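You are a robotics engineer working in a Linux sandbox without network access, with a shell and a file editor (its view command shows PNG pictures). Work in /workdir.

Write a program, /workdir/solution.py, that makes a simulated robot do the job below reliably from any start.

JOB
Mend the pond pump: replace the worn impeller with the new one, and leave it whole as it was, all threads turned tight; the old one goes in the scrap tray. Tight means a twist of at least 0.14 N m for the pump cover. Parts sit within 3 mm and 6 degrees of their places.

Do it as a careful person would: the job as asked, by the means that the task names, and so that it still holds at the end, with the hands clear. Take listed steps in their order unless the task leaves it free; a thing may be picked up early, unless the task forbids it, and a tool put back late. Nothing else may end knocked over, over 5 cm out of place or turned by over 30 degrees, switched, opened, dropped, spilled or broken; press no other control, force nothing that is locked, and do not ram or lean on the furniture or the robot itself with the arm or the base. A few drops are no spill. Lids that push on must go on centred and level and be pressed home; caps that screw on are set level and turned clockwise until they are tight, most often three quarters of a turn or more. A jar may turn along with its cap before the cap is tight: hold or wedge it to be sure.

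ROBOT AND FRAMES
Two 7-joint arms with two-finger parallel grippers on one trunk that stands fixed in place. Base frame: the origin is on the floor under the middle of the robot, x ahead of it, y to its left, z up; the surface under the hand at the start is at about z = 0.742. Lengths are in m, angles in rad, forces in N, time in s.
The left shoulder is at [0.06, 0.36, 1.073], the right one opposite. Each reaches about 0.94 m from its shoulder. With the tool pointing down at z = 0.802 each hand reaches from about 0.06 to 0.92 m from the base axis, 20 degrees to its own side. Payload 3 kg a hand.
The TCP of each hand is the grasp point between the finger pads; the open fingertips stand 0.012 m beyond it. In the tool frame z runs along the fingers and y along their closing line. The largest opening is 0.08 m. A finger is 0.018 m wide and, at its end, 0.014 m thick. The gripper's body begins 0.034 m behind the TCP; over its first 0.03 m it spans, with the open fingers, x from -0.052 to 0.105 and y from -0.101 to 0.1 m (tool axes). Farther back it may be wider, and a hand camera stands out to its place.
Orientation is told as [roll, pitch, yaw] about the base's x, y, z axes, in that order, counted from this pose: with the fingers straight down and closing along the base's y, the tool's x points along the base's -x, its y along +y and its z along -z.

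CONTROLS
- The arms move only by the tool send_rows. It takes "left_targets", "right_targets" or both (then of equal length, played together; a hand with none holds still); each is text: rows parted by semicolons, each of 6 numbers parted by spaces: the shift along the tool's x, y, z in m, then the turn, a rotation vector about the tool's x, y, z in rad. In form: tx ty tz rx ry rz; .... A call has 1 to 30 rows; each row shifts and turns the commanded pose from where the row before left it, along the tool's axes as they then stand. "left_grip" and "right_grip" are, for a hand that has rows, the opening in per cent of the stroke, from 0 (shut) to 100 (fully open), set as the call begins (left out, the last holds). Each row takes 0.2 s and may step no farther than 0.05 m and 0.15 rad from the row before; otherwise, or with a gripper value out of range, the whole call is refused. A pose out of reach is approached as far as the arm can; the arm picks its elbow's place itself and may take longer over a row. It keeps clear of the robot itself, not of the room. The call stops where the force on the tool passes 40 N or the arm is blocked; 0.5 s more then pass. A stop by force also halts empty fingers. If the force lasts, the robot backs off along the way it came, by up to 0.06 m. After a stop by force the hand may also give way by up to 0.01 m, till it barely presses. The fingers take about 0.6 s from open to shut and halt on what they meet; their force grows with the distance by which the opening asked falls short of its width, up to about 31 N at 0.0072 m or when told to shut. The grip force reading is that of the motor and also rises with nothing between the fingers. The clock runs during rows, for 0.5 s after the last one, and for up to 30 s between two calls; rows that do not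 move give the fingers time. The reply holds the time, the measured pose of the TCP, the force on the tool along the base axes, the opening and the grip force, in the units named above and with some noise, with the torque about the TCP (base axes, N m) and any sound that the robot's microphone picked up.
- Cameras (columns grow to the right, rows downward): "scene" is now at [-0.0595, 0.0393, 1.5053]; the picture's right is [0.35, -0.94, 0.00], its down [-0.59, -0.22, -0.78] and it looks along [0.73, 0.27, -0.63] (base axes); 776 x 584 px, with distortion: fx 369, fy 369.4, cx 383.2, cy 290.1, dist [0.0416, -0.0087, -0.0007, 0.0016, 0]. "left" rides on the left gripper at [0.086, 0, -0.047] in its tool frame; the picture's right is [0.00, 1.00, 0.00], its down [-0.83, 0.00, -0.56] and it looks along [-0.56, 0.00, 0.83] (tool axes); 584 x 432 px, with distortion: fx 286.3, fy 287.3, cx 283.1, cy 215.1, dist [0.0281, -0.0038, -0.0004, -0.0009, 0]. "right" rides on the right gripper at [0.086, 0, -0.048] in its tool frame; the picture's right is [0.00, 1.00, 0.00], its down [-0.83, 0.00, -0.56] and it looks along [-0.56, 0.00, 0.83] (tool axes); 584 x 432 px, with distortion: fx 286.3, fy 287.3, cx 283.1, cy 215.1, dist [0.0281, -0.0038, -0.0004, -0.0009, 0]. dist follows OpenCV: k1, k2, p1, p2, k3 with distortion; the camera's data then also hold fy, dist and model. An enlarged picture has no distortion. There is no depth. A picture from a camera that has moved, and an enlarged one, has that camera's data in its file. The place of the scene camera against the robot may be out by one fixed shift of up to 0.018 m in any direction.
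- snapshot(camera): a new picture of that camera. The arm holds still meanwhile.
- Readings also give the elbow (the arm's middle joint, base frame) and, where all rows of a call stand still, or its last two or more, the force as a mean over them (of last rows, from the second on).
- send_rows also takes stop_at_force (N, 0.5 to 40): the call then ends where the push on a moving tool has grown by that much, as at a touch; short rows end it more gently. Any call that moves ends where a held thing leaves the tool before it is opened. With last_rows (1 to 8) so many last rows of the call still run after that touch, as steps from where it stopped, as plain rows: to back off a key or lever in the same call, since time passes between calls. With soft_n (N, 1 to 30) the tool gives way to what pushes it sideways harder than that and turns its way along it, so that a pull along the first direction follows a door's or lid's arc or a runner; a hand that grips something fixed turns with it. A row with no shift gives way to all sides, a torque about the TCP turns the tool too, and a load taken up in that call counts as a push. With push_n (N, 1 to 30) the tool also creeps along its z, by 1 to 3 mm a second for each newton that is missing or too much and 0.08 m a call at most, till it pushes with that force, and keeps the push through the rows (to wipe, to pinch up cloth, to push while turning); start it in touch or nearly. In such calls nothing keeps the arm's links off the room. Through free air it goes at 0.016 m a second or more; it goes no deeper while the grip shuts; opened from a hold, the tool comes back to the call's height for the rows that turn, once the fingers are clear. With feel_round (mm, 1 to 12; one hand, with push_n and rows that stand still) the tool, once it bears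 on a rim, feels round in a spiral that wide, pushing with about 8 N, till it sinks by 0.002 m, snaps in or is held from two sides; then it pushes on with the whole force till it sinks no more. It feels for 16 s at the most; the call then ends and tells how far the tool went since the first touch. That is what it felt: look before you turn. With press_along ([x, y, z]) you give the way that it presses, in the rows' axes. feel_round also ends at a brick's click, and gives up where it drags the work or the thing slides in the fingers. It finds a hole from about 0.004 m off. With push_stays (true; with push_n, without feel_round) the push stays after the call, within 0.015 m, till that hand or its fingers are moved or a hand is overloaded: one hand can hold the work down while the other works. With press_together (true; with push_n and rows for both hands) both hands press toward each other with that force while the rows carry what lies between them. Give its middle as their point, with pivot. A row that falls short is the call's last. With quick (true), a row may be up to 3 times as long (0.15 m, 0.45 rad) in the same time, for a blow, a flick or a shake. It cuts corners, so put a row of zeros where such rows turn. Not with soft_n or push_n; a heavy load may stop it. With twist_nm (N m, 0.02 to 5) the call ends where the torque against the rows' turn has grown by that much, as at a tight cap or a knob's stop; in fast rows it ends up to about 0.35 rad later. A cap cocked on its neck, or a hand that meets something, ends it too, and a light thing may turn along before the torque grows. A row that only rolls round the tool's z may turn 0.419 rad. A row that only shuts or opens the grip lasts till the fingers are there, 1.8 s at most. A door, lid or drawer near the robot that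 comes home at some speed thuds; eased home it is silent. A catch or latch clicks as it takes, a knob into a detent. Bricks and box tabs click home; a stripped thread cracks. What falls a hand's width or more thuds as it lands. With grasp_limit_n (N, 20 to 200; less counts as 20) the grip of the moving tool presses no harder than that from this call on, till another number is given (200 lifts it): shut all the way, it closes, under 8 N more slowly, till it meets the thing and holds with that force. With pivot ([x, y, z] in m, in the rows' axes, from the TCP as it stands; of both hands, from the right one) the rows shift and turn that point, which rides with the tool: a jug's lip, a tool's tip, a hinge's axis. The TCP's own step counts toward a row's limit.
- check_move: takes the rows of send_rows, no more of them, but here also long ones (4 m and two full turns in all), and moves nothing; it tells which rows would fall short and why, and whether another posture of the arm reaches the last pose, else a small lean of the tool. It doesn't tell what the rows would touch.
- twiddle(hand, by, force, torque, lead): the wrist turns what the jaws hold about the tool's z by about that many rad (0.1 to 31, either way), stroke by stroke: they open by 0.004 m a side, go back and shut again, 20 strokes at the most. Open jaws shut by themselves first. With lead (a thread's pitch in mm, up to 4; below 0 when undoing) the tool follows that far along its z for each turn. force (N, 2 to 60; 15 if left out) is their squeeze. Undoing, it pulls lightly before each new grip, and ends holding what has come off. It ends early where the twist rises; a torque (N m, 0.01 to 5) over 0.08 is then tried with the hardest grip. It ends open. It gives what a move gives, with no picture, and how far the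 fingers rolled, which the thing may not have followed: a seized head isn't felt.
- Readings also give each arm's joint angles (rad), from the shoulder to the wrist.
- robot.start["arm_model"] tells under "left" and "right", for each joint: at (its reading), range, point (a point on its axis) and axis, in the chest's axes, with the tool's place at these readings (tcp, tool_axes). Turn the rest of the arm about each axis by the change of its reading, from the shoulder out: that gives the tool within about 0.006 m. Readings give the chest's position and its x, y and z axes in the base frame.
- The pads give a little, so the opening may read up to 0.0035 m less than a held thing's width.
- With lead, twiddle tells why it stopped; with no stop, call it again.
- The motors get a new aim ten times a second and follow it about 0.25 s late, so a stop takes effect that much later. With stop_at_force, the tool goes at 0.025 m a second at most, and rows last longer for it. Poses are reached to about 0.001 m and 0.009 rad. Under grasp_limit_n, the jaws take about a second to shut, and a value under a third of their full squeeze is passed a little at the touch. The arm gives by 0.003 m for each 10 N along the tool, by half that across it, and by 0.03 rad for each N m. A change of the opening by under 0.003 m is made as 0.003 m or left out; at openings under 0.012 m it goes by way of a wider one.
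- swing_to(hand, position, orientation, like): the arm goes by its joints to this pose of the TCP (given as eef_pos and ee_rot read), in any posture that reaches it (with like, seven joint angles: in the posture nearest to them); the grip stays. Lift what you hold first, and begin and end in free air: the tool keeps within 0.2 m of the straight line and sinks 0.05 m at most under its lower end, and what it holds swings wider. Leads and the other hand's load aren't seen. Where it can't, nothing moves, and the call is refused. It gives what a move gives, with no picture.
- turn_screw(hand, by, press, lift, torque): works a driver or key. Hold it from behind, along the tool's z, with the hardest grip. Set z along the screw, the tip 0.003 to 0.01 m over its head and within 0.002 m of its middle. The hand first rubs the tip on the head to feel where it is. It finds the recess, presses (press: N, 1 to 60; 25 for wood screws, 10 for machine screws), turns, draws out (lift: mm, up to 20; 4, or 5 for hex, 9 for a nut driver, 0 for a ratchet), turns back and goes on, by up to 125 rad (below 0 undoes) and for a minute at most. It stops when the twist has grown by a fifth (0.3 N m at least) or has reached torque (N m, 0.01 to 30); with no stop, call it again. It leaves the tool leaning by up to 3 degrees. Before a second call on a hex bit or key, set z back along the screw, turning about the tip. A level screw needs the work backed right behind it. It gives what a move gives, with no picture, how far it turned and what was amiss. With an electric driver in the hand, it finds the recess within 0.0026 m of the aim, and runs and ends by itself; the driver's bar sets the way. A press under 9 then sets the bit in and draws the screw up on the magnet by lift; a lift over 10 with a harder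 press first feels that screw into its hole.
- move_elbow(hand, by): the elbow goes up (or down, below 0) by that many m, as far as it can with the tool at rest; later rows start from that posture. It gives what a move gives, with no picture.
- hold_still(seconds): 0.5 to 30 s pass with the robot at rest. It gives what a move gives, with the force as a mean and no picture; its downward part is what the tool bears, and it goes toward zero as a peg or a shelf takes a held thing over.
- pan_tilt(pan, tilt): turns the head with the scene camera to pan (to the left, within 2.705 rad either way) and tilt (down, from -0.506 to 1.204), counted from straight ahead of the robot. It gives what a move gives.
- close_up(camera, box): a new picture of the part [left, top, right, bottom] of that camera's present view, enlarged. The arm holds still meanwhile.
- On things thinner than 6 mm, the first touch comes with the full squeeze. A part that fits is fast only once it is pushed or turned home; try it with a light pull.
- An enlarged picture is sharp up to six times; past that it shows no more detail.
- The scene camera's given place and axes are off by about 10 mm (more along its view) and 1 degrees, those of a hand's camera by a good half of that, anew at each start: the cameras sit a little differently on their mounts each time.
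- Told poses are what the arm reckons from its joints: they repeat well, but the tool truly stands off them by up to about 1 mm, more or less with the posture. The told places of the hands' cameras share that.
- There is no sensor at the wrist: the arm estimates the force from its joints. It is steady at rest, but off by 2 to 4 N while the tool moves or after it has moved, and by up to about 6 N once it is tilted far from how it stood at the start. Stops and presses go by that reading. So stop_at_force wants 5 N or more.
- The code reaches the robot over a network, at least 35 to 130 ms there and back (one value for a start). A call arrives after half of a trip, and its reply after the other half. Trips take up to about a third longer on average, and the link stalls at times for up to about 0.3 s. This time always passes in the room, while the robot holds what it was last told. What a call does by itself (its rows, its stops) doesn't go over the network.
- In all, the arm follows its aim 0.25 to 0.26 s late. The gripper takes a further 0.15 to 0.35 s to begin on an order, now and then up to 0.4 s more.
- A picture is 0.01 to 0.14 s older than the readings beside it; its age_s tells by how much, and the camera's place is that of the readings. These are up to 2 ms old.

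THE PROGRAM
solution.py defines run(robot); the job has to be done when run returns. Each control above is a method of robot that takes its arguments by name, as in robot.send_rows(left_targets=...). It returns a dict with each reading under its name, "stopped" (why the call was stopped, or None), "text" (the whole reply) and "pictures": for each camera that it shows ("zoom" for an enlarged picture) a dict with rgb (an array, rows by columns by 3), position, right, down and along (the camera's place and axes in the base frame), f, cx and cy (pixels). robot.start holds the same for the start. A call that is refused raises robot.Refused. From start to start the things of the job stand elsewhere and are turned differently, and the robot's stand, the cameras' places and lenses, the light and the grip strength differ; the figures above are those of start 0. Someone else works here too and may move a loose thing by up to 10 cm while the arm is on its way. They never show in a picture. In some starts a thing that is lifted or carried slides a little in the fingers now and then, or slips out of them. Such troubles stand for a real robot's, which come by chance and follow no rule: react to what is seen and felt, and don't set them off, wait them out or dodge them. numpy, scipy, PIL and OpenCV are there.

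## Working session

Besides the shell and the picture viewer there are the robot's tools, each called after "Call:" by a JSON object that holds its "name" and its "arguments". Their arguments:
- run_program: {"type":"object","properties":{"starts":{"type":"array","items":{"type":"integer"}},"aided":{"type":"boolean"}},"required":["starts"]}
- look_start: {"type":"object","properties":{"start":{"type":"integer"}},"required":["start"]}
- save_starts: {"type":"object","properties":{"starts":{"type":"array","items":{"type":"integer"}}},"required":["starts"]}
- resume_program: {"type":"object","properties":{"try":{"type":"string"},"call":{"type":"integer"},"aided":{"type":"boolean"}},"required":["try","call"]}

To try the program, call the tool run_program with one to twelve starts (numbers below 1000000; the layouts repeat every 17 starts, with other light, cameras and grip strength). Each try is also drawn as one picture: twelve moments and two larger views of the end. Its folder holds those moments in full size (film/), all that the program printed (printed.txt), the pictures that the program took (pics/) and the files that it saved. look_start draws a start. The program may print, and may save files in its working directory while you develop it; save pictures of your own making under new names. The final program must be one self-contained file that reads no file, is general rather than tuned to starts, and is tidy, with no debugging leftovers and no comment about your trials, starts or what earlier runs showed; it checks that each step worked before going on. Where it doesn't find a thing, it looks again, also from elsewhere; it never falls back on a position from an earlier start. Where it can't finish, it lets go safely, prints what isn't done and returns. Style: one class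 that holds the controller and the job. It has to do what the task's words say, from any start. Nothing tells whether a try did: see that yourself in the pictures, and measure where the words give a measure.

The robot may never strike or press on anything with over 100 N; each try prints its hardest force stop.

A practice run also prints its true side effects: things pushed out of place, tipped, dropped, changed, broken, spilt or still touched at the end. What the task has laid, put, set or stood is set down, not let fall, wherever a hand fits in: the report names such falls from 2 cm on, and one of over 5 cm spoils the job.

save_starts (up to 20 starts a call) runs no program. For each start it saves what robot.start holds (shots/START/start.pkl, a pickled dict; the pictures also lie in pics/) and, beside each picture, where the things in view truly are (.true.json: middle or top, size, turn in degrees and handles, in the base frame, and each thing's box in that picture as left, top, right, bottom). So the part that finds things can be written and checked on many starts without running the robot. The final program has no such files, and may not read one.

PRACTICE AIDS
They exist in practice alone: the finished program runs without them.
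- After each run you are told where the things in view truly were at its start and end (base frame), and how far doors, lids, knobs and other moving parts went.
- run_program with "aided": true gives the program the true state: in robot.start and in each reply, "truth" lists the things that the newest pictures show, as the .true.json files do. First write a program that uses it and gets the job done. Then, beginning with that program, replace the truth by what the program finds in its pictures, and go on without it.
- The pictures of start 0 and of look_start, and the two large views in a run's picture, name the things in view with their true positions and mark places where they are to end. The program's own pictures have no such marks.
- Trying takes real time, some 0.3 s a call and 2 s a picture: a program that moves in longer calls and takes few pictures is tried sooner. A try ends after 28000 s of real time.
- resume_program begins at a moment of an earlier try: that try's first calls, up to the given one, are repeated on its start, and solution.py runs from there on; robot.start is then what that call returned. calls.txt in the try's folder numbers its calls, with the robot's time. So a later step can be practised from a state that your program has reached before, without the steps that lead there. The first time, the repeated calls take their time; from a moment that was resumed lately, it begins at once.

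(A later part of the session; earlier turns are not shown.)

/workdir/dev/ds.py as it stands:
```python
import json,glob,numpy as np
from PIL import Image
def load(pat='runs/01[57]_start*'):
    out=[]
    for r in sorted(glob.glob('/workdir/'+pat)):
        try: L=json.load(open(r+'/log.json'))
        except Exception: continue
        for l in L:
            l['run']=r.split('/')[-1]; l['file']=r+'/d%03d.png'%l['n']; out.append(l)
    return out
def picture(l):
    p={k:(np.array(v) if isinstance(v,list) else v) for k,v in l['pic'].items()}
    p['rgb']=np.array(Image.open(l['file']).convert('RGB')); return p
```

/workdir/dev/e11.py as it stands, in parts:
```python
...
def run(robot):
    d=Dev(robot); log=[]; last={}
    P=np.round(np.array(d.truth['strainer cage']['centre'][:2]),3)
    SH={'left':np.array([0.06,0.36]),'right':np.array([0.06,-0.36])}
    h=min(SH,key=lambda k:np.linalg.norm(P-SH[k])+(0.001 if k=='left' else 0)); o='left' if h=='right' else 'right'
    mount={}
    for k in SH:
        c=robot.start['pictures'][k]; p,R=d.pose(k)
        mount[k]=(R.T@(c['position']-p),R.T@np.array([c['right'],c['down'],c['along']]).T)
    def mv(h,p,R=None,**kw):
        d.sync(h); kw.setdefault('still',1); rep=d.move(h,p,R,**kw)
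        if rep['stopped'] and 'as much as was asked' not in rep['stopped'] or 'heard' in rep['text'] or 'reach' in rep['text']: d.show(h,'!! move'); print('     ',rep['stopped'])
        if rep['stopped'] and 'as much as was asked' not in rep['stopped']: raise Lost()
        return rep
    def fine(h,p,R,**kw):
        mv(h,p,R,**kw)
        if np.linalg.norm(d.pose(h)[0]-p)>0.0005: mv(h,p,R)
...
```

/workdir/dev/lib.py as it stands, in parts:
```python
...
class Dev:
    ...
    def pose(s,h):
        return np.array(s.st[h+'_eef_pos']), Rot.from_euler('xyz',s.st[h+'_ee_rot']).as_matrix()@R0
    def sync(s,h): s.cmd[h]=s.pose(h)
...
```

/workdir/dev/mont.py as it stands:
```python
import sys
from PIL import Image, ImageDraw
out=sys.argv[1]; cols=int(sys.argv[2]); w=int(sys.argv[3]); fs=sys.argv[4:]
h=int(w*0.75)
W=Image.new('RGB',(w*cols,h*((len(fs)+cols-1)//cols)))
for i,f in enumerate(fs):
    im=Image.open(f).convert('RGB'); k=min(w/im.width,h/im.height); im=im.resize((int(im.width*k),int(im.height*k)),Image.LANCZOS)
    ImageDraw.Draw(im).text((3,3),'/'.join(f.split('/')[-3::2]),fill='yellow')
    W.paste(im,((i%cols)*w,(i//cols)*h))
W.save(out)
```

View /tmp/m1.png

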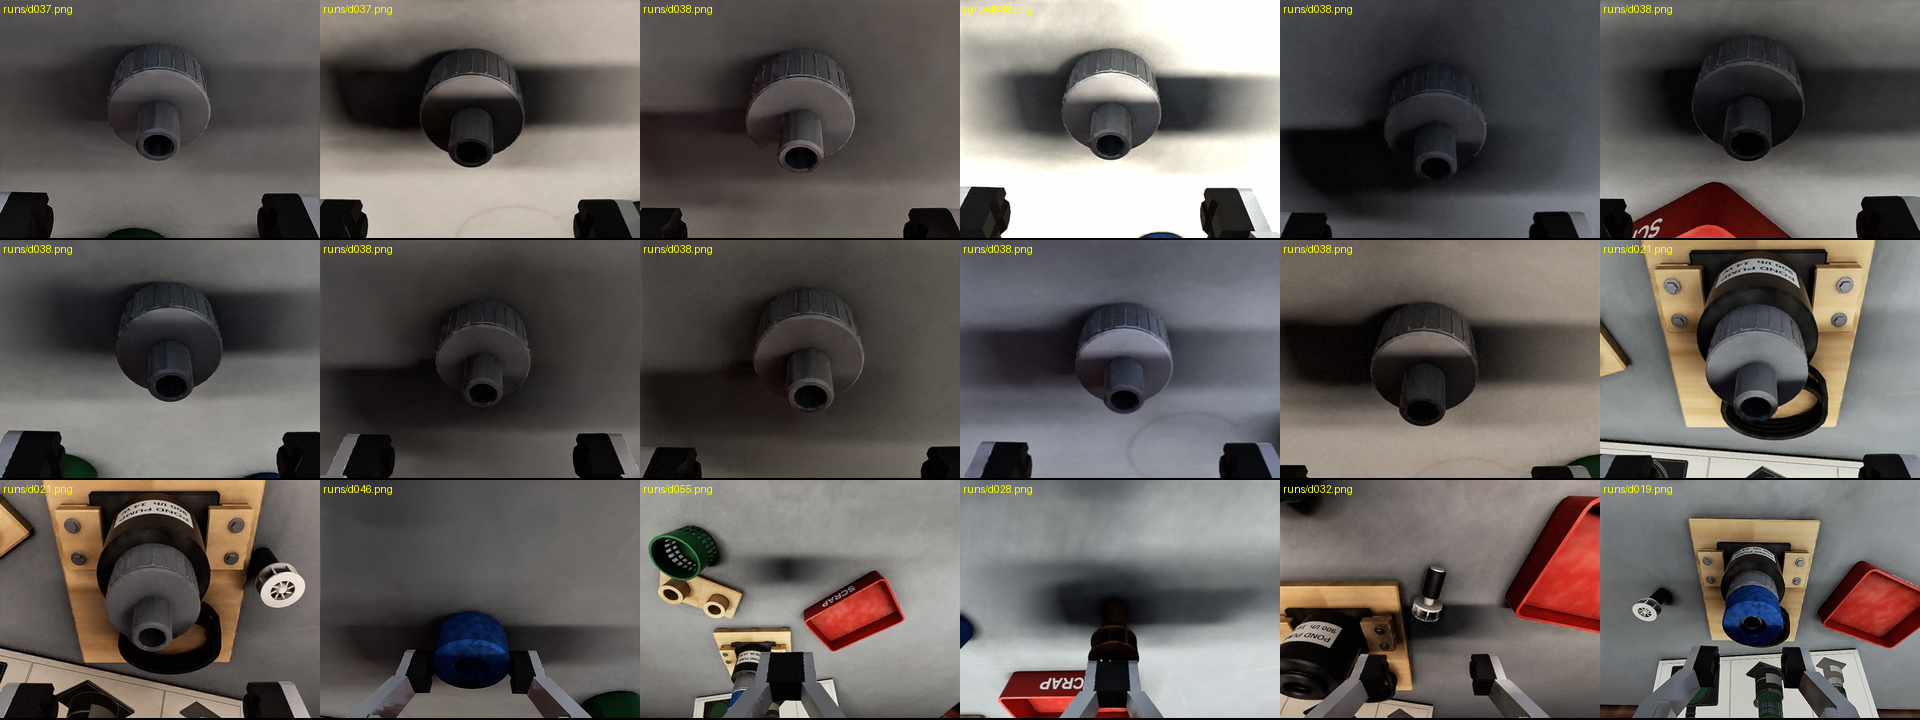

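```bash
cd /workdir; python3 - <<'EOF'
import sys; sys.path.insert(0,'/workdir/dev')
import ds,subprocess,numpy as np,cv2
D=ds.load()
def f(run,tag,k=0): return [l['file'] for l in D if l['run']==run and l['tag']==tag][k]
fs=[f('017_start10','around new impeller'),f('017_start10','close new impeller'),f('017_start10','lifted pump cover',1),f('017_start10','close pump cover'),f('017_start10','close filter ring'),f('017_start10','close strainer cage')]
subprocess.run(['python3','/workdir/dev/mont.py','/tmp/m1.png','3','584']+fs)
# grain against brightness
for l in D[::61]:
    im=ds.picture(l)['rgb'].astype(np.float32); b=cv2.GaussianBlur(im,(0,0),1.0); hp=np.abs(cv2.Sobel(b,-1,1,0)/8)[...,1]; g=b[...,1]
    print(l['run'],l['tag'][:14],im.shape,[round(float(np.median(hp[(g>a)&(g<c)])),2) if ((g>a)&(g<c)).sum()>3000 else None for a,c in((0,15),(15,30),(30,60),(60,120),(120,240))])
EOF
```

```text
015_start4 survey (584, 776, 3) [0.37, 0.36, 0.47, 0.34, 0.28]
015_start5 hover strainer (436, 584, 3) [0.23, 0.41, 0.55, 0.58, 0.39]
017_start1 carried strain (436, 584, 3) [0.3, 0.39, 0.39, 0.29, 0.21]
017_start10 hover filter r (436, 584, 3) [0.68, 1.27, 0.79, 1.89, 0.8]
017_start11 around filter  (436, 584, 3) [0.42, 0.77, 0.76, 0.59, 0.6]
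017_start12 lifted filter  (436, 584, 3) [0.36, 0.66, 0.78, 0.59, 0.5]
017_start13 lifted pump co (436, 584, 3) [0.35, 0.66, 0.85, 0.87, 0.5]
017_start14 around straine (436, 584, 3) [0.33, 0.41, 0.47, 0.36, 0.32]
017_start16 hover pump cov (436, 584, 3) [0.3, 0.7, 0.85, 0.41, 0.44]
017_start7 calib (436, 584, 3) [0.65, 1.34, 1.01, 0.58, 0.87]
017_start8 calib (436, 584, 3) [0.68, 0.94, 1.75, 0.43, 0.36]
017_start9 calib (436, 584, 3) [0.47, 0.78, 0.74, 1.26, 0.42]
```

View /tmp/m1.png

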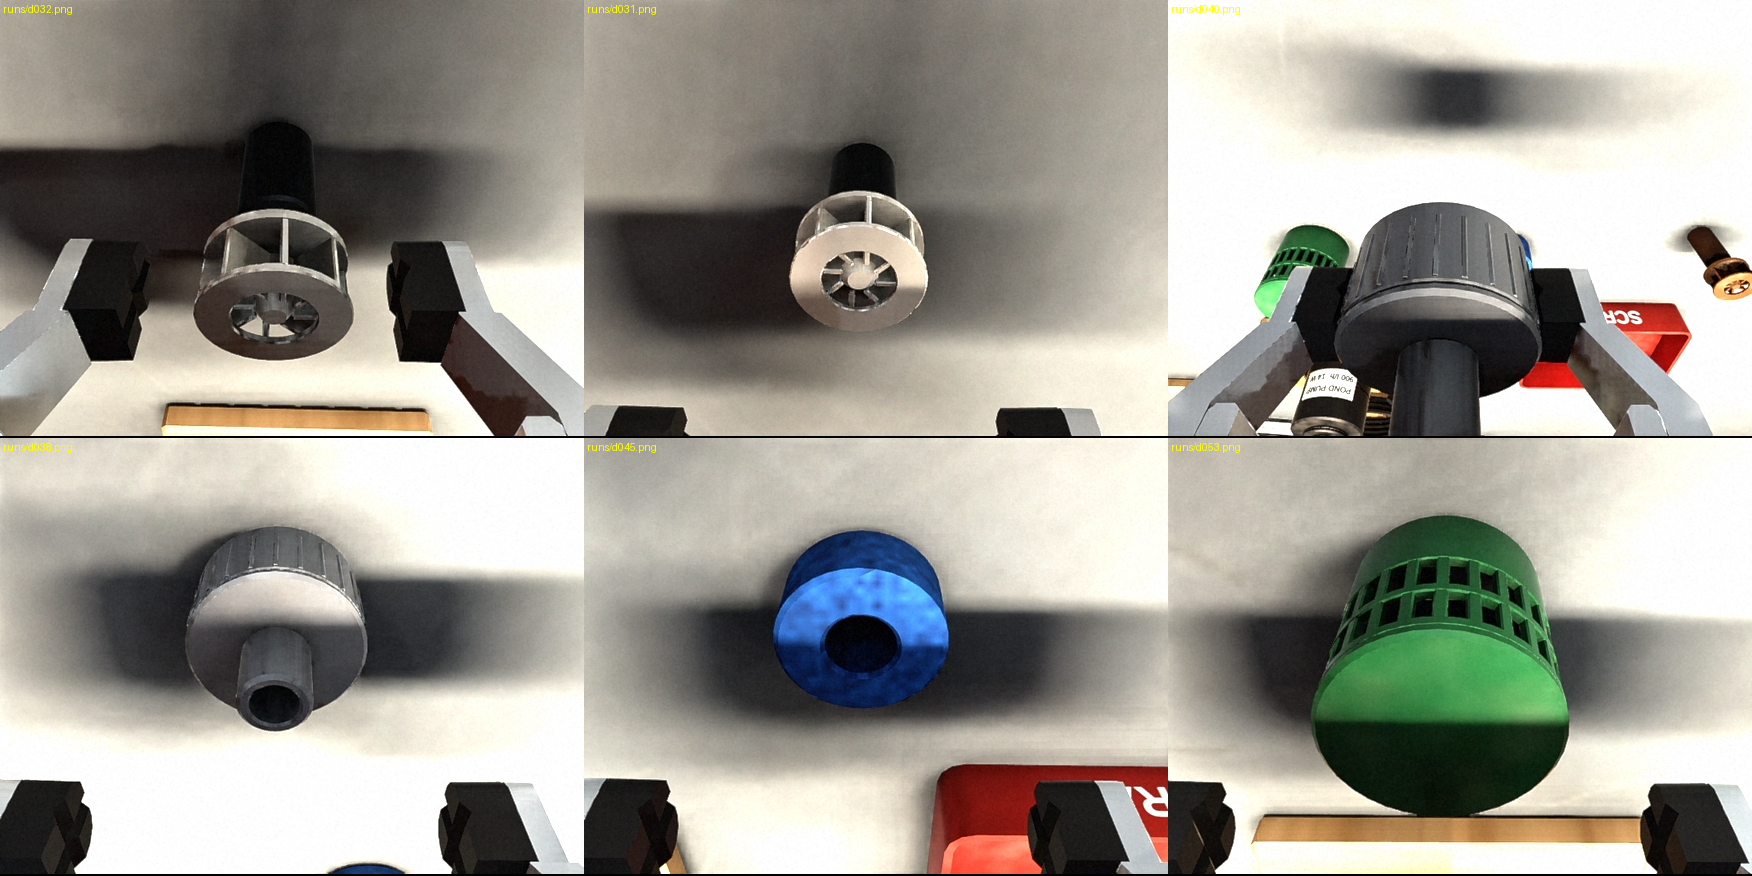

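```bash
cd /workdir; cat > dev/vis.py <<'EOF'
from types import SimpleNamespace as Record

import cv2
import numpy as np
from scipy.optimize import least_squares
from scipy.spatial.transform import Rotation

UP = np.array([0.0, 0.0, 1.0])
MM = 0.001


def part_model(name, tint, solids, rims, rests, **more):
    """A turned part. Solids are (radius, foot, top), rims (radius, height), all in mm."""
    solids, rims = np.array(solids) * MM, np.array(rims) * MM
    height = solids[:, 2].max()
    return Record(name=name, tint=tint, height=height, radius=solids[:, 0].max(),
                  solids=solids - [0, height / 2, height / 2], rims=rims - [0, height / 2],
                  rests=np.radians(rests), **more)


CAGE = part_model('cage', 'green', [(28, 0, 56)], [(28, 0), (26, 0), (28, 55)], (0, 90, 180))
RING = part_model('ring', 'blue', [(23.5, 0, 24)], [(23.5, 0), (23.5, 24), (9.5, 0), (9.5, 24)], (0, 90))
COVER = part_model('cover', 'grey', [(23.5, 0, 27), (8.75, 27, 47)],
                   [(23.5, 0), (20, 0), (23.5, 27), (8.75, 27), (8.75, 47), (6, 47)], (0, 90, 127, 180))
IMP = ([(9.5, 0, 37), (15.5, 37, 39), (12, 39, 51), (15.5, 51, 53)],
       [(9.5, 0), (15.5, 37), (15.5, 39), (15.5, 51), (15.5, 53), (8, 53)], (0, 81, 180))
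WORN = part_model('worn', 'brown', *IMP)
SPARE = part_model('new', 'grey', *IMP)


def unit(v):
    return v / (np.linalg.norm(v, axis=-1, keepdims=True) + 1e-12)


def across(axis):
    """Two unit vectors square to the axis."""
    first = unit(np.cross(axis, [1.0, 0, 0] if abs(axis[0]) < 0.8 else [0, 1.0, 0]))
    return np.array([first, np.cross(axis, first)])


def tint_masks(rgb):
    """Sorts the pixels by colour, with the camera's cast taken out."""
    level = np.log(cv2.GaussianBlur(rgb.astype(np.float32), (0, 0), 1.2) + 14)
    chroma = level - level[..., 1:2]
    sample, cast = chroma[::6, ::6].reshape(-1, 3), np.zeros(3, np.float32)
    for _ in range(3):
        near = np.abs(sample - cast).max(axis=1) < 0.17
        if near.sum() > 50:
            cast = np.median(sample[near], axis=0)
    red, _, blue = np.moveaxis(chroma - cast, -1, 0)
    masks = {'green': (red < -0.22) & (blue < -0.08), 'blue': (blue > 0.2) & (red < -0.12),
             'red': (red > 0.5) & (blue > -0.45 * red), 'brown': (red > 0.09) & (blue < -0.15)}
    masks['brown'] &= ~masks['red']
    masks['grey'] = ~np.any(list(masks.values()), axis=0)
    return masks


def make_view(rgb, eye, axes, focal, centre):
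    """A picture with its camera, its colour masks and its field of edges."""
    smooth = cv2.GaussianBlur(rgb.astype(np.float32), (0, 0), 0.9)
    gx, gy = (cv2.Sobel(smooth, -1, *order) / 8 for order in ((1, 0), (0, 1)))
    power = (gx * gx + gy * gy).mean(axis=2)
    lit = smooth.max(axis=2) < 245
    grain = max(0.3, float(np.percentile(power[lit], 35))) if lit.any() else 1.0
    edges = np.dstack([(gx * gx - gy * gy).mean(axis=2), (2 * gx * gy).mean(axis=2), power]) / grain
    return Record(rgb=rgb, eye=eye, axes=axes, focal=focal, centre=np.array(centre, float),
                  edges=edges, flow=edges[..., :2] / (edges[..., 2:] + 6), tints=tint_masks(rgb))


def shrunk(view, scale):
    if scale > 0.9:
        return view
    rgb = cv2.resize(view.rgb, None, fx=scale, fy=scale, interpolation=cv2.INTER_AREA)
    return make_view(rgb, view.eye, view.axes, view.focal * scale, (view.centre + 0.5) * scale - 0.5)


def project(view, points):
    local = (points - view.eye) @ view.axes
    return view.centre + view.focal * local[..., :2] / np.maximum(local[..., 2:], 0.01)


def pixels(image, uv):
    """The image at these places; zero outside it."""
    u, v = np.rint(uv[..., 0]).astype(int), np.rint(uv[..., 1]).astype(int)
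    rows, columns = image.shape[:2]
    inside = (u >= 0) & (u < columns) & (v >= 0) & (v < rows)
    found = image.reshape(rows * columns, -1).take(np.where(inside, v * columns + u, 0), axis=0)
    found = found * inside[..., None]
    return found if image.ndim == 3 else found[..., 0]


def outline(view, part, middle, axis, spacing):
    """Points on the part's visible edges, about so many pixels apart, and their normals in the picture."""
    eye = view.eye - middle
    step = spacing * np.linalg.norm(eye) / view.focal
    side = unit(eye - (eye @ axis) * axis + 1e-7 * across(axis)[0])
    frame = np.array([side, np.cross(axis, side), axis])
    eye = frame @ eye
    points, tangents = [], []
    for radius, z in part.rims:
        turn = np.linspace(0, 2 * np.pi, int(2 * np.pi * radius / step) + 4, endpoint=False)
        points.append(np.c_[radius * np.cos(turn), radius * np.sin(turn), np.full(len(turn), z)])
        tangents.append(np.c_[-np.sin(turn), np.cos(turn), np.zeros(len(turn))])
    for radius, low, high in part.solids:
        if eye[0] > 1.2 * radius and high - low > 0.015:
            cosine = radius / eye[0]
            z = np.linspace(low, high, int((high - low) * eye[0] / np.linalg.norm(eye) / step) + 3)[1:-1]
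            for sine in np.array([1, -1]) * np.sqrt(1 - cosine ** 2):
                points.append(np.c_[np.tile([radius * cosine, radius * sine], (len(z), 1)), z])
                tangents.append(np.tile(UP, (len(z), 1)))
    points, tangents = np.vstack(points), np.vstack(tangents)
    ray = eye - points
    a, b = (ray[:, :2] ** 2).sum(axis=1) + 1e-12, (ray[:, :2] * points[:, :2]).sum(axis=1)
    seen = np.ones(len(points), bool)
    for radius, low, high in part.solids + np.array([-0.3, 0.05, -0.05]) * MM:
        root = np.sqrt(np.maximum(b * b - a * ((points[:, :2] ** 2).sum(axis=1) - radius ** 2), 0))
        ends = np.sort((np.array([[low], [high]]) - points[:, 2]) / (ray[:, 2] + 1e-12), axis=0)
        seen &= np.maximum(np.maximum((-b - root) / a, ends[0]), 0) >= np.minimum((-b + root) / a, ends[1])
    points, tangents = middle + points[seen] @ frame, tangents[seen] @ frame
    along = unit(project(view, points + 1e-4 * tangents) - project(view, points))
    return points, along[:, ::-1] * [1, -1]


def doubled(normals):
    return np.c_[normals[:, 0] ** 2 - normals[:, 1] ** 2, 2 * normals[:, 0] * normals[:, 1]]


def likeness(view, part, middle, axis, shifts, spacing=4):
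    """How well edges and colour agree with the part at this pose, for each shift of it (1 at best)."""
    points, normals = outline(view, part, middle, axis, spacing)
    flow = pixels(view.flow, project(view, points + shifts[:, None]))
    edges = flow.reshape(len(shifts), -1) @ doubled(normals).ravel() / len(points)
    spokes = np.vstack([across(axis), -across(axis)])
    inside = np.vstack([middle + (low + share * (high - low)) * axis + 0.65 * radius * spokes
                        for radius, low, high in part.solids for share in (0.2, 0.8)])
    colour = pixels(view.tints[part.tint], project(view, inside + shifts[:, None])).mean(axis=1)
    return edges * np.clip(colour / 0.6, 0.2, 1)


def edge_matches(view, part, middle, axis, reach):
    """For points of the outline, the best edge within so many pixels across it."""
    points, normals = outline(view, part, middle, axis, 4)
    offsets = np.arange(-reach - 1, reach + 1.1, 0.5)
    uv = project(view, points)
    line = (uv[:, None] + offsets[:, None] * normals[:, None]).astype(np.float32)
    edges = cv2.remap(view.edges, line[..., 0], line[..., 1], cv2.INTER_LINEAR)
    aligned = (edges[..., :2] * doubled(normals)[:, None]).sum(axis=2)
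    left, here, right = aligned[:, :-2], aligned[:, 1:-1], aligned[:, 2:]
    peak = (here > left) & (here >= right) & (here > np.maximum(0.7 * edges[:, 1:-1, 2], 4))
    merit = peak * np.abs(here) ** 0.25 * np.exp(-(offsets[1:-1] / reach) ** 2)
    index = np.flatnonzero(merit.max(axis=1) > 0)
    best = index, merit[index].argmax(axis=1)
    offset = offsets[1:-1][best[1]] + 0.25 * (left[best] - right[best]) / (left[best] - 2 * here[best] + right[best])
    return Record(points=points[index], normals=normals[index], weights=np.sqrt(here[best] / (here[best] + 20)),
                  targets=(uv[index] * normals[index]).sum(axis=1) + offset)


def misfit(view, points, matches):
    return matches.weights * ((project(view, points) * matches.normals).sum(axis=1) - matches.targets)


def refine(views, part, middle, axis, shifts, turns, reaches=(6, 4, 2.5, 2)):
    """Fits the pose to the edges; it may shift along and turn about the given vectors (their length is the leeway)."""
    shifts, turns = np.reshape(shifts, (-1, 3)), np.reshape(turns, (-1, 3))

    def pose(x):
        return middle + x[:len(shifts)] @ shifts, Rotation.from_rotvec(x[len(shifts):] @ turns)

    x = np.zeros(len(shifts) + len(turns))
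    for reach in reaches:
        place, turn = pose(x)
        found = [edge_matches(view, part, place, turn.apply(axis), reach) for view in views]
        local = [(matches.points - place) @ turn.as_matrix() for matches in found]

        def residuals(y):
            new_place, new_turn = pose(y)
            return np.concatenate([y] + [misfit(view, new_place + points @ new_turn.as_matrix().T, matches)
                                         for view, points, matches in zip(views, local, found)])

        x = least_squares(residuals, x, loss='cauchy', f_scale=reach / 3, max_nfev=8).x
    place, turn = pose(x)
    score = np.mean([likeness(view, part, place, turn.apply(axis), np.zeros((1, 3)), 2)[0] for view in views])
    return Record(middle=place, axis=turn.apply(axis), score=score)
EOF
cat > dev/cal.py <<'EOF'
import sys,pickle,time; sys.path.insert(0,'/workdir/dev')
import ds,numpy as np,cv2
from vis import *
np.set_printoptions(precision=2,suppress=True,linewidth=200)
R0=np.diag([-1.,1,-1])
def tool(l,h): return np.array(l['st'][h+'_eef_pos']),Rotation.from_euler('xyz',l['st'][h+'_ee_rot']).as_matrix()@R0
def view(l,cal=None):
    p=ds.picture(l); ax=np.array([p['right'],p['down'],p['along']]).T; eye=p['position']
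    if cal is not None:
        R=tool(l,l['cam'])[1]; eye=eye+R@cal[:3]; ax=ax@Rotation.from_rotvec(cal[3:6]).as_matrix()
    return make_view(p['rgb'],eye,ax,p['f'],(p['cx']+OFF,p['cy']+OFF))
OFF=0
def grid(half,step,dirs):
    g=np.arange(-half,half+1e-9,step); return np.stack(np.meshgrid(*[g]*len(dirs)),-1).reshape(-1,len(dirs))@np.array(dirs,float)
def calibrate(ls,top):
    vs=[view(l) for l in ls]; Rs=[tool(l,l['cam'])[1] for l in ls]; mid=top-UP*0.028
    found=[];local=[]
    for v in vs:
        s=shrunk(v,22/(v.focal*0.028/np.linalg.norm(mid-v.eye))); sh=np.vstack([grid(0.021,0.0015,np.eye(3)[:2])+[0,0,z] for z in(-0.012,-0.006,0,0.006,0.012)])
        sc=likeness(s,CAGE,mid,UP,sh); f=refine([v],CAGE,mid+sh[sc.argmax()],UP,np.eye(3)*0.01,np.eye(3)[:2]*0.01)
        m=edge_matches(v,CAGE,f.middle,f.axis,2); found.append(m); local.append(m.points-f.middle)
    def cam(v,R,x): return Record(eye=v.eye+R@x[:3],axes=v.axes@Rotation.from_rotvec(x[3:6]).as_matrix(),focal=v.focal,centre=v.centre,edges=v.edges,flow=v.flow,tints=v.tints)
    x=np.zeros(8)
    for it in range(3):
        res=lambda x:np.concatenate([x[:6]/np.repeat([0.005,0.008],3)*3]+[misfit(cam(v,R,x),p+mid+[x[6],x[7],0],m) for v,R,p,m in zip(vs,Rs,local,found)])
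        r=least_squares(res,x,loss='soft_l1',f_scale=1,x_scale=0.01); x=r.x; c=mid+[x[6],x[7],0]
        found=[edge_matches(cam(v,R,x),CAGE,c,UP,3) for v,R in zip(vs,Rs)]; local=[m.points-c for m in found]
    per=[refine([cam(v,R,x)],CAGE,c,UP,np.eye(3)*0.01,[]) for v,R in zip(vs,Rs)]
    return x,np.median(np.abs(r.fun)),np.array([p.middle-c for p in per]),[p.score for p in per]
if __name__=='__main__':
    D=ds.load(); out={}
    for run in sorted({l['run'] for l in D}):
        L=[l for l in D if l['run']==run]; P=np.round(L[0]['known']['strainer cage']['centre'][:2],2)
        for h in('left','right'):
            t=time.time(); x,e,per,sc=calibrate([l for l in L if l['tag']=='calib' and l['cam']==h],np.r_[P,0.879]); out[run,h]=x
            print(run,h,'mm',x[:3]*1e3,'deg',np.degrees(x[3:6]),'cage',x[6:]*1e3,'res %.2f'%e,'per-view rms',per.std(0)*1e3,'sc %.2f'%min(sc),'%.1fs'%(time.time()-t))
    pickle.dump(out,open('/workdir/dev/cal.pkl','wb'))
EOF
python3 dev/cal.py
```

```text
015_start4 left mm [ 4.   10.13  1.69] deg [ 0.2  -0.28 -0.05] cage [-1.52 -0.07] res 0.32 per-view rms [0.06 0.1  0.12] sc 0.82 0.7s
015_start4 right mm [-1.3   2.71 -1.5 ] deg [-0.05 -0.4  -0.11] cage [-0.14  0.42] res 0.37 per-view rms [0.08 0.12 0.14] sc 0.78 0.7s
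015_start5 left mm [  6.46   1.1  -12.82] deg [ 0.07 -0.17 -0.27] cage [1.13 1.73] res 0.37 per-view rms [0.1  0.13 0.29] sc 0.82 0.7s
015_start5 right mm [-1.7   3.66  1.8 ] deg [-0.44 -0.32 -0.14] cage [ 0.74 -0.51] res 0.32 per-view rms [0.06 0.07 0.1 ] sc 0.79 0.7s
017_start1 left mm [ 0.77 -0.39 -0.36] deg [0.06 0.53 0.04] cage [-0.01 -0.07] res 0.47 per-view rms [0.12 0.13 0.22] sc 0.78 0.7s
017_start1 right mm [-2.75  1.14  5.69] deg [-0.09 -0.09 -0.  ] cage [-0.35  0.25] res 0.34 per-view rms [0.06 0.09 0.1 ] sc 0.64 0.7s
017_start10 left mm [11.26 -1.74 -6.39] deg [0.   0.04 0.01] cage [0.66 1.15] res 0.39 per-view rms [0.11 0.13 0.25] sc 0.73 0.7s
017_start10 right mm [ 1.5   4.73 -5.99] deg [0.04 0.07 0.02] cage [0.14 0.69] res 0.32 per-view rms [0.05 0.14 0.19] sc 0.78 0.7s
017_start11 left mm [  5.09 -12.1   -5.53] deg [0.   0.11 0.06] cage [ 0.16 -0.8 ] res 0.36 per-view rms [0.07 0.13 0.17] sc 0.78 0.7s
017_start11 right mm [6.86 1.92 0.46] deg [ 0.32 -0.04 -0.05] cage [-0.08 -0.52] res 0.42 per-view rms [0.14 0.1  0.17] sc 0.67 0.7s
017_start12 left mm [-7.61 -4.77  4.31] deg [-0.11 -0.07 -0.  ] cage [ 0.53 -0.97] res 0.42 per-view rms [0.13 0.1  0.19] sc 0.77 0.7s
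017_start12 right mm [-8.12  3.08  6.2 ] deg [-0.43  0.75  0.01] cage [-0.77 -0.32] res 0.38 per-view rms [0.09 0.09 0.11] sc 0.71 0.8s
017_start13 left mm [  8.33  -0.34 -10.71] deg [-0.56 -0.66 -0.15] cage [-0.23  0.15] res 0.37 per-view rms [0.07 0.12 0.2 ] sc 0.82 0.7s
017_start13 right mm [-1.54  1.17  5.53] deg [ 0.26 -0.03 -0.1 ] cage [ 0.95 -0.31] res 0.35 per-view rms [0.09 0.12 0.15] sc 0.84 0.7s
017_start14 left mm [ -1.75  -0.63 -10.92] deg [0.25 0.25 0.06] cage [-0.57  0.19] res 0.35 per-view rms [0.13 0.08 0.16] sc 0.76 0.7s
017_start14 right mm [ 1.31 -2.92  3.94] deg [-4.78 -0.26 -0.09] cage [-1.25  2.76] res 1.12 per-view rms [0.46 0.99 1.82] sc 0.29 0.7s
017_start15 left mm [ 3.37 -3.15  4.7 ] deg [ 0.12 -0.05  0.01] cage [-1.15 -0.35] res 0.42 per-view rms [0.11 0.17 0.28] sc 0.66 0.7s
017_start15 right mm [ 3.69  3.13 -3.46] deg [0.17 0.39 0.08] cage [0.12 0.48] res 0.37 per-view rms [0.1  0.14 1.13] sc 0.63 0.7s
017_start16 left mm [ 1.78  1.4  -4.19] deg [-0.63 -0.22 -0.1 ] cage [-0.46 -0.88] res 0.39 per-view rms [0.13 0.1  0.17] sc 0.73 0.7s
017_start16 right mm [ 9.    0.68 -9.46] deg [0.11 0.08 0.02] cage [-0.15  1.88] res 0.47 per-view rms [0.19 0.21 1.38] sc 0.71 0.7s
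017_start6 left mm [-1.26  1.45 -9.13] deg [-1.07  0.24  0.12] cage [ 0.09 -0.15] res 0.40 per-view rms [0.15 0.08 0.26] sc 0.80 0.7s
017_start6 right mm [-0.5   3.13 -4.77] deg [ 0.43 -0.29 -0.37] cage [-0.49  1.01] res 0.33 per-view rms [0.14 0.13 0.09] sc 0.77 0.7s
017_start7 left mm [-3.15 -1.48  3.21] deg [0.19 0.18 0.15] cage [ 1.07 -0.28] res 0.35 per-view rms [0.1  0.1  0.13] sc 0.66 0.7s
017_start7 right mm [-4.96 -3.34  6.56] deg [ 0.25 -0.    0.03] cage [-0.58  0.47] res 0.43 per-view rms [0.11 0.21 1.78] sc 0.68 0.7s
017_start8 left mm [-11.46   0.4    2.75] deg [-0.03 -0.21 -0.58] cage [0.26 0.33] res 0.39 per-view rms [0.11 0.14 0.11] sc 0.83 0.7s
017_start8 right mm [ 9.04 -1.08 -5.51] deg [ 0.07 -0.28 -0.05] cage [0.49 0.12] res 0.57 per-view rms [0.55 0.74 1.24] sc 0.74 0.7s
017_start9 left mm [-2.7   0.94 -3.51] deg [0.03 0.05 0.  ] cage [0.6  0.71] res 0.42 per-view rms [0.15 0.14 0.28] sc 0.79 0.7s
017_start9 right mm [2.2  6.79 6.56] deg [ 0.25  0.01 -0.03] cage [ 0.84 -0.74] res 0.36 per-view rms [0.1  0.07 0.16] sc 0.69 0.7s
```

```bash
cd /workdir; cat > dev/ov.py <<'EOF'
from cal import *
import subprocess
from PIL import Image
PARTS={'strainer cage':CAGE,'filter ring':RING,'pump cover':COVER,'worn impeller':WORN,'new impeller':SPARE}
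def draw(v,part,f,fn,k=2,crop=True):
    im=cv2.resize((255*(v.rgb/255.)**0.7).astype(np.uint8),None,fx=k,fy=k,interpolation=cv2.INTER_CUBIC)
    pts,_=outline(v,part,f.middle,f.axis,6); uv=(project(v,pts)+0.5)*k-0.5
    for u in uv: cv2.circle(im,(int(round(u[0])),int(round(u[1]))),1,(255,255,0),-1)
    if crop:
        a=np.maximum(uv.min(0)-15,0).astype(int); b=(uv.max(0)+15).astype(int); im=im[a[1]:b[1],a[0]:b[0]]
    Image.fromarray(im).save(fn); return fn
if __name__=='__main__':
    D=ds.load(); C=pickle.load(open('/workdir/dev/cal.pkl','rb')); fs=[]
    run=sys.argv[1]
    for l in D:
        if l['run']!=run or l['tag'].split()[0] not in sys.argv[2].split(','): continue
        name=l['tag'].split(' ',1)[1]; part=PARTS[name]; v=view(l,C[run,l['cam']]); t=np.array(l['known'][name]['centre'])
        f=refine([v],part,t,UP,np.eye(3)*0.01,np.eye(3)[:2]*0.01)
        print(l['tag'],(f.middle-t)*1e3,'%.2f'%f.score); fs.append(draw(v,part,f,'/tmp/o%d.png'%len(fs)))
    subprocess.run(['python3','/workdir/dev/mont.py','/tmp/m1.png','3','600']+fs[:9])
EOF
python3 dev/ov.py 017_start10 close,over
```

```text
close new impeller [ 0.87  0.9  -0.57] 0.66
over new impeller [ 3.02  0.4  -1.87] 0.50
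close pump cover [-0.67  0.15  0.67] 0.71
over pump cover [-0.25  0.94  0.41] 0.47
close filter ring [ 1.    0.4  -2.44] 0.90
over filter ring [ 6.1  -0.35 -3.93] 0.35
close strainer cage [ 0.55  0.24 -0.12] 0.87
over strainer cage [-0.28  0.41  0.33] 0.82
```

View /tmp/m1.png

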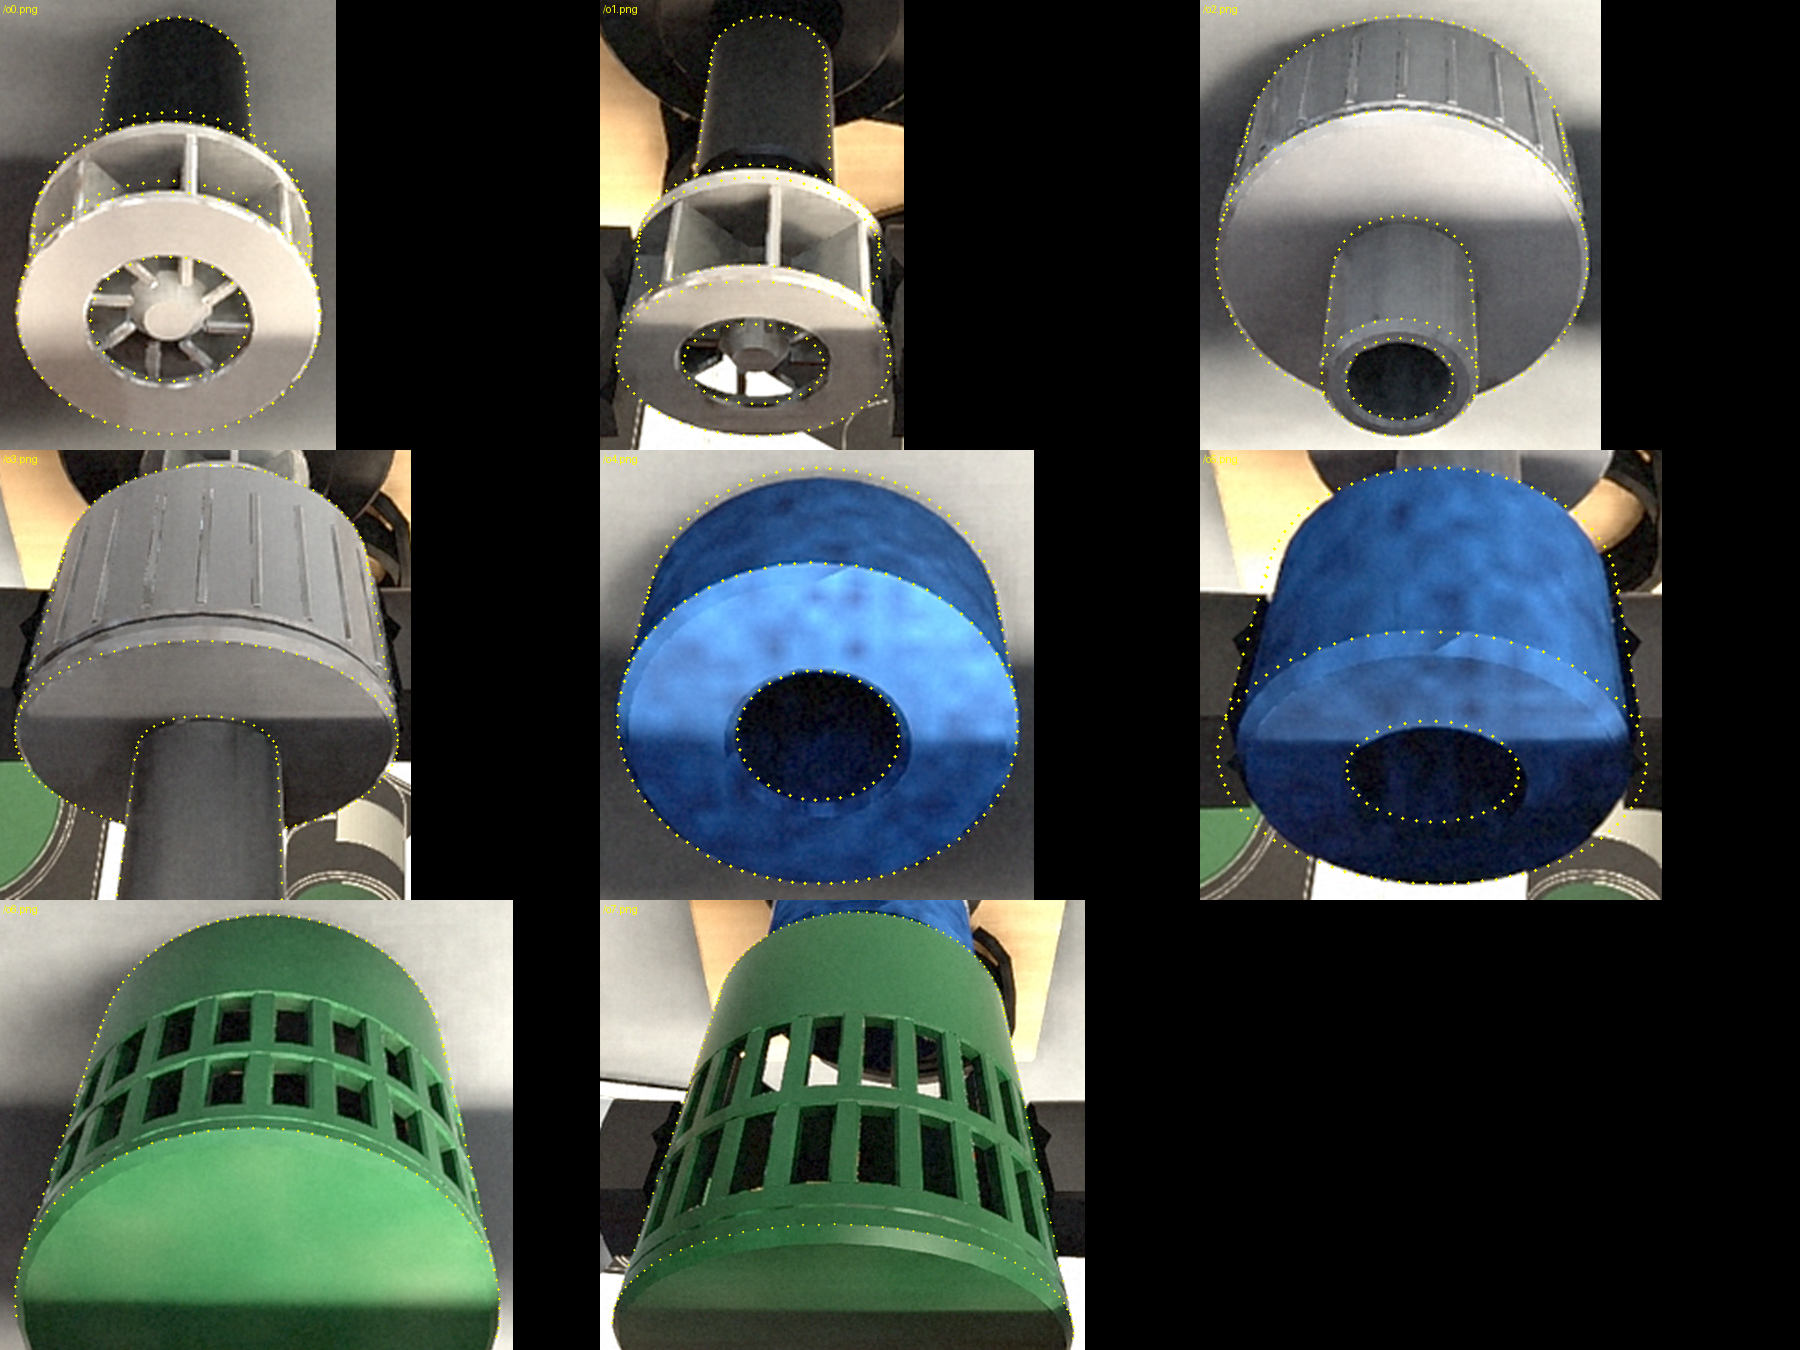

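```bash
cd /workdir; cat > dev/prof.py <<'EOF'
from ov import *
D=ds.load(); C=pickle.load(open('/workdir/dev/cal.pkl','rb'))
bad=('017_start14','017_start8','017_start7','017_start16','017_start15')
rs=np.arange(3,30,0.2)*MM; zs=np.arange(-3,60,0.2)*MM; ims=[]
for name in ('strainer cage','filter ring','pump cover','new impeller'):
    part=PARTS[name]; acc=np.zeros((len(zs),len(rs),3)); n=0
    for l in D:
        if l['run'] in bad or l['tag'] not in('close '+name,'around '+name,'seated '+name): continue
        v=view(l,C[l['run'],l['cam']]); t=np.array(l['known'][name]['centre'])
        seat={'s':0.823,'f':0.850,'p':0.823,'n':0.791}[name[0]] if t[2]>0.8 else 0.742
        t[2]=seat+part.height/2
        f=refine([v],part,t,UP,np.eye(3)[:2]*0.003,[],reaches=(4,3,2))
        e=v.eye-f.middle; a0=np.arctan2(e[1],e[0]); ph=np.radians(np.arange(-178,180,8.))
        R,Z=np.meshgrid(rs,zs)
        for p in ph:
            a=a0+p; P=np.dstack([f.middle[0]+R*np.cos(a),f.middle[1]+R*np.sin(a),seat+Z]); uv=project(v,P); tg=unit(project(v,P+1e-4*np.array([-np.sin(a),np.cos(a),0]))-uv)
            E=cv2.remap(v.edges,uv[...,0].astype('f'),uv[...,1].astype('f'),cv2.INTER_LINEAR)
            al=np.maximum(0,-(E[...,0]*(tg[...,0]**2-tg[...,1]**2)+E[...,1]*2*tg[...,0]*tg[...,1]))
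            acc[...,0 if abs(p)<0.9 else 1 if abs(p)<2.0 else 2]+=np.log1p(al/8)
        n+=1
    acc/=acc.max((0,1)); im=(255*acc**1.3).astype(np.uint8); k=3
    im=cv2.resize(im,None,fx=k,fy=k,interpolation=cv2.INTER_LINEAR)[::-1].copy()
    for r in range(5,30,5):
        for z in range(0,60,5):
            u=int(((r-3)/0.2+0.5)*k); w=im.shape[0]-int(((z+3)/0.2+0.5)*k); cv2.drawMarker(im,(u,w),(255,255,255),0,5,1)
            if r==5: cv2.putText(im,str(z),(2,w-3),0,0.4,(255,255,255))
            if z==0: cv2.putText(im,str(r),(u+3,w+25),0,0.4,(255,255,255))
    ims.append(im); print(name,n)
Image.fromarray(np.hstack(ims)).save('/tmp/m1.png')
EOF
python3 dev/prof.py
```

```text
strainer cage 26
filter ring 29
pump cover 29
new impeller 21
```

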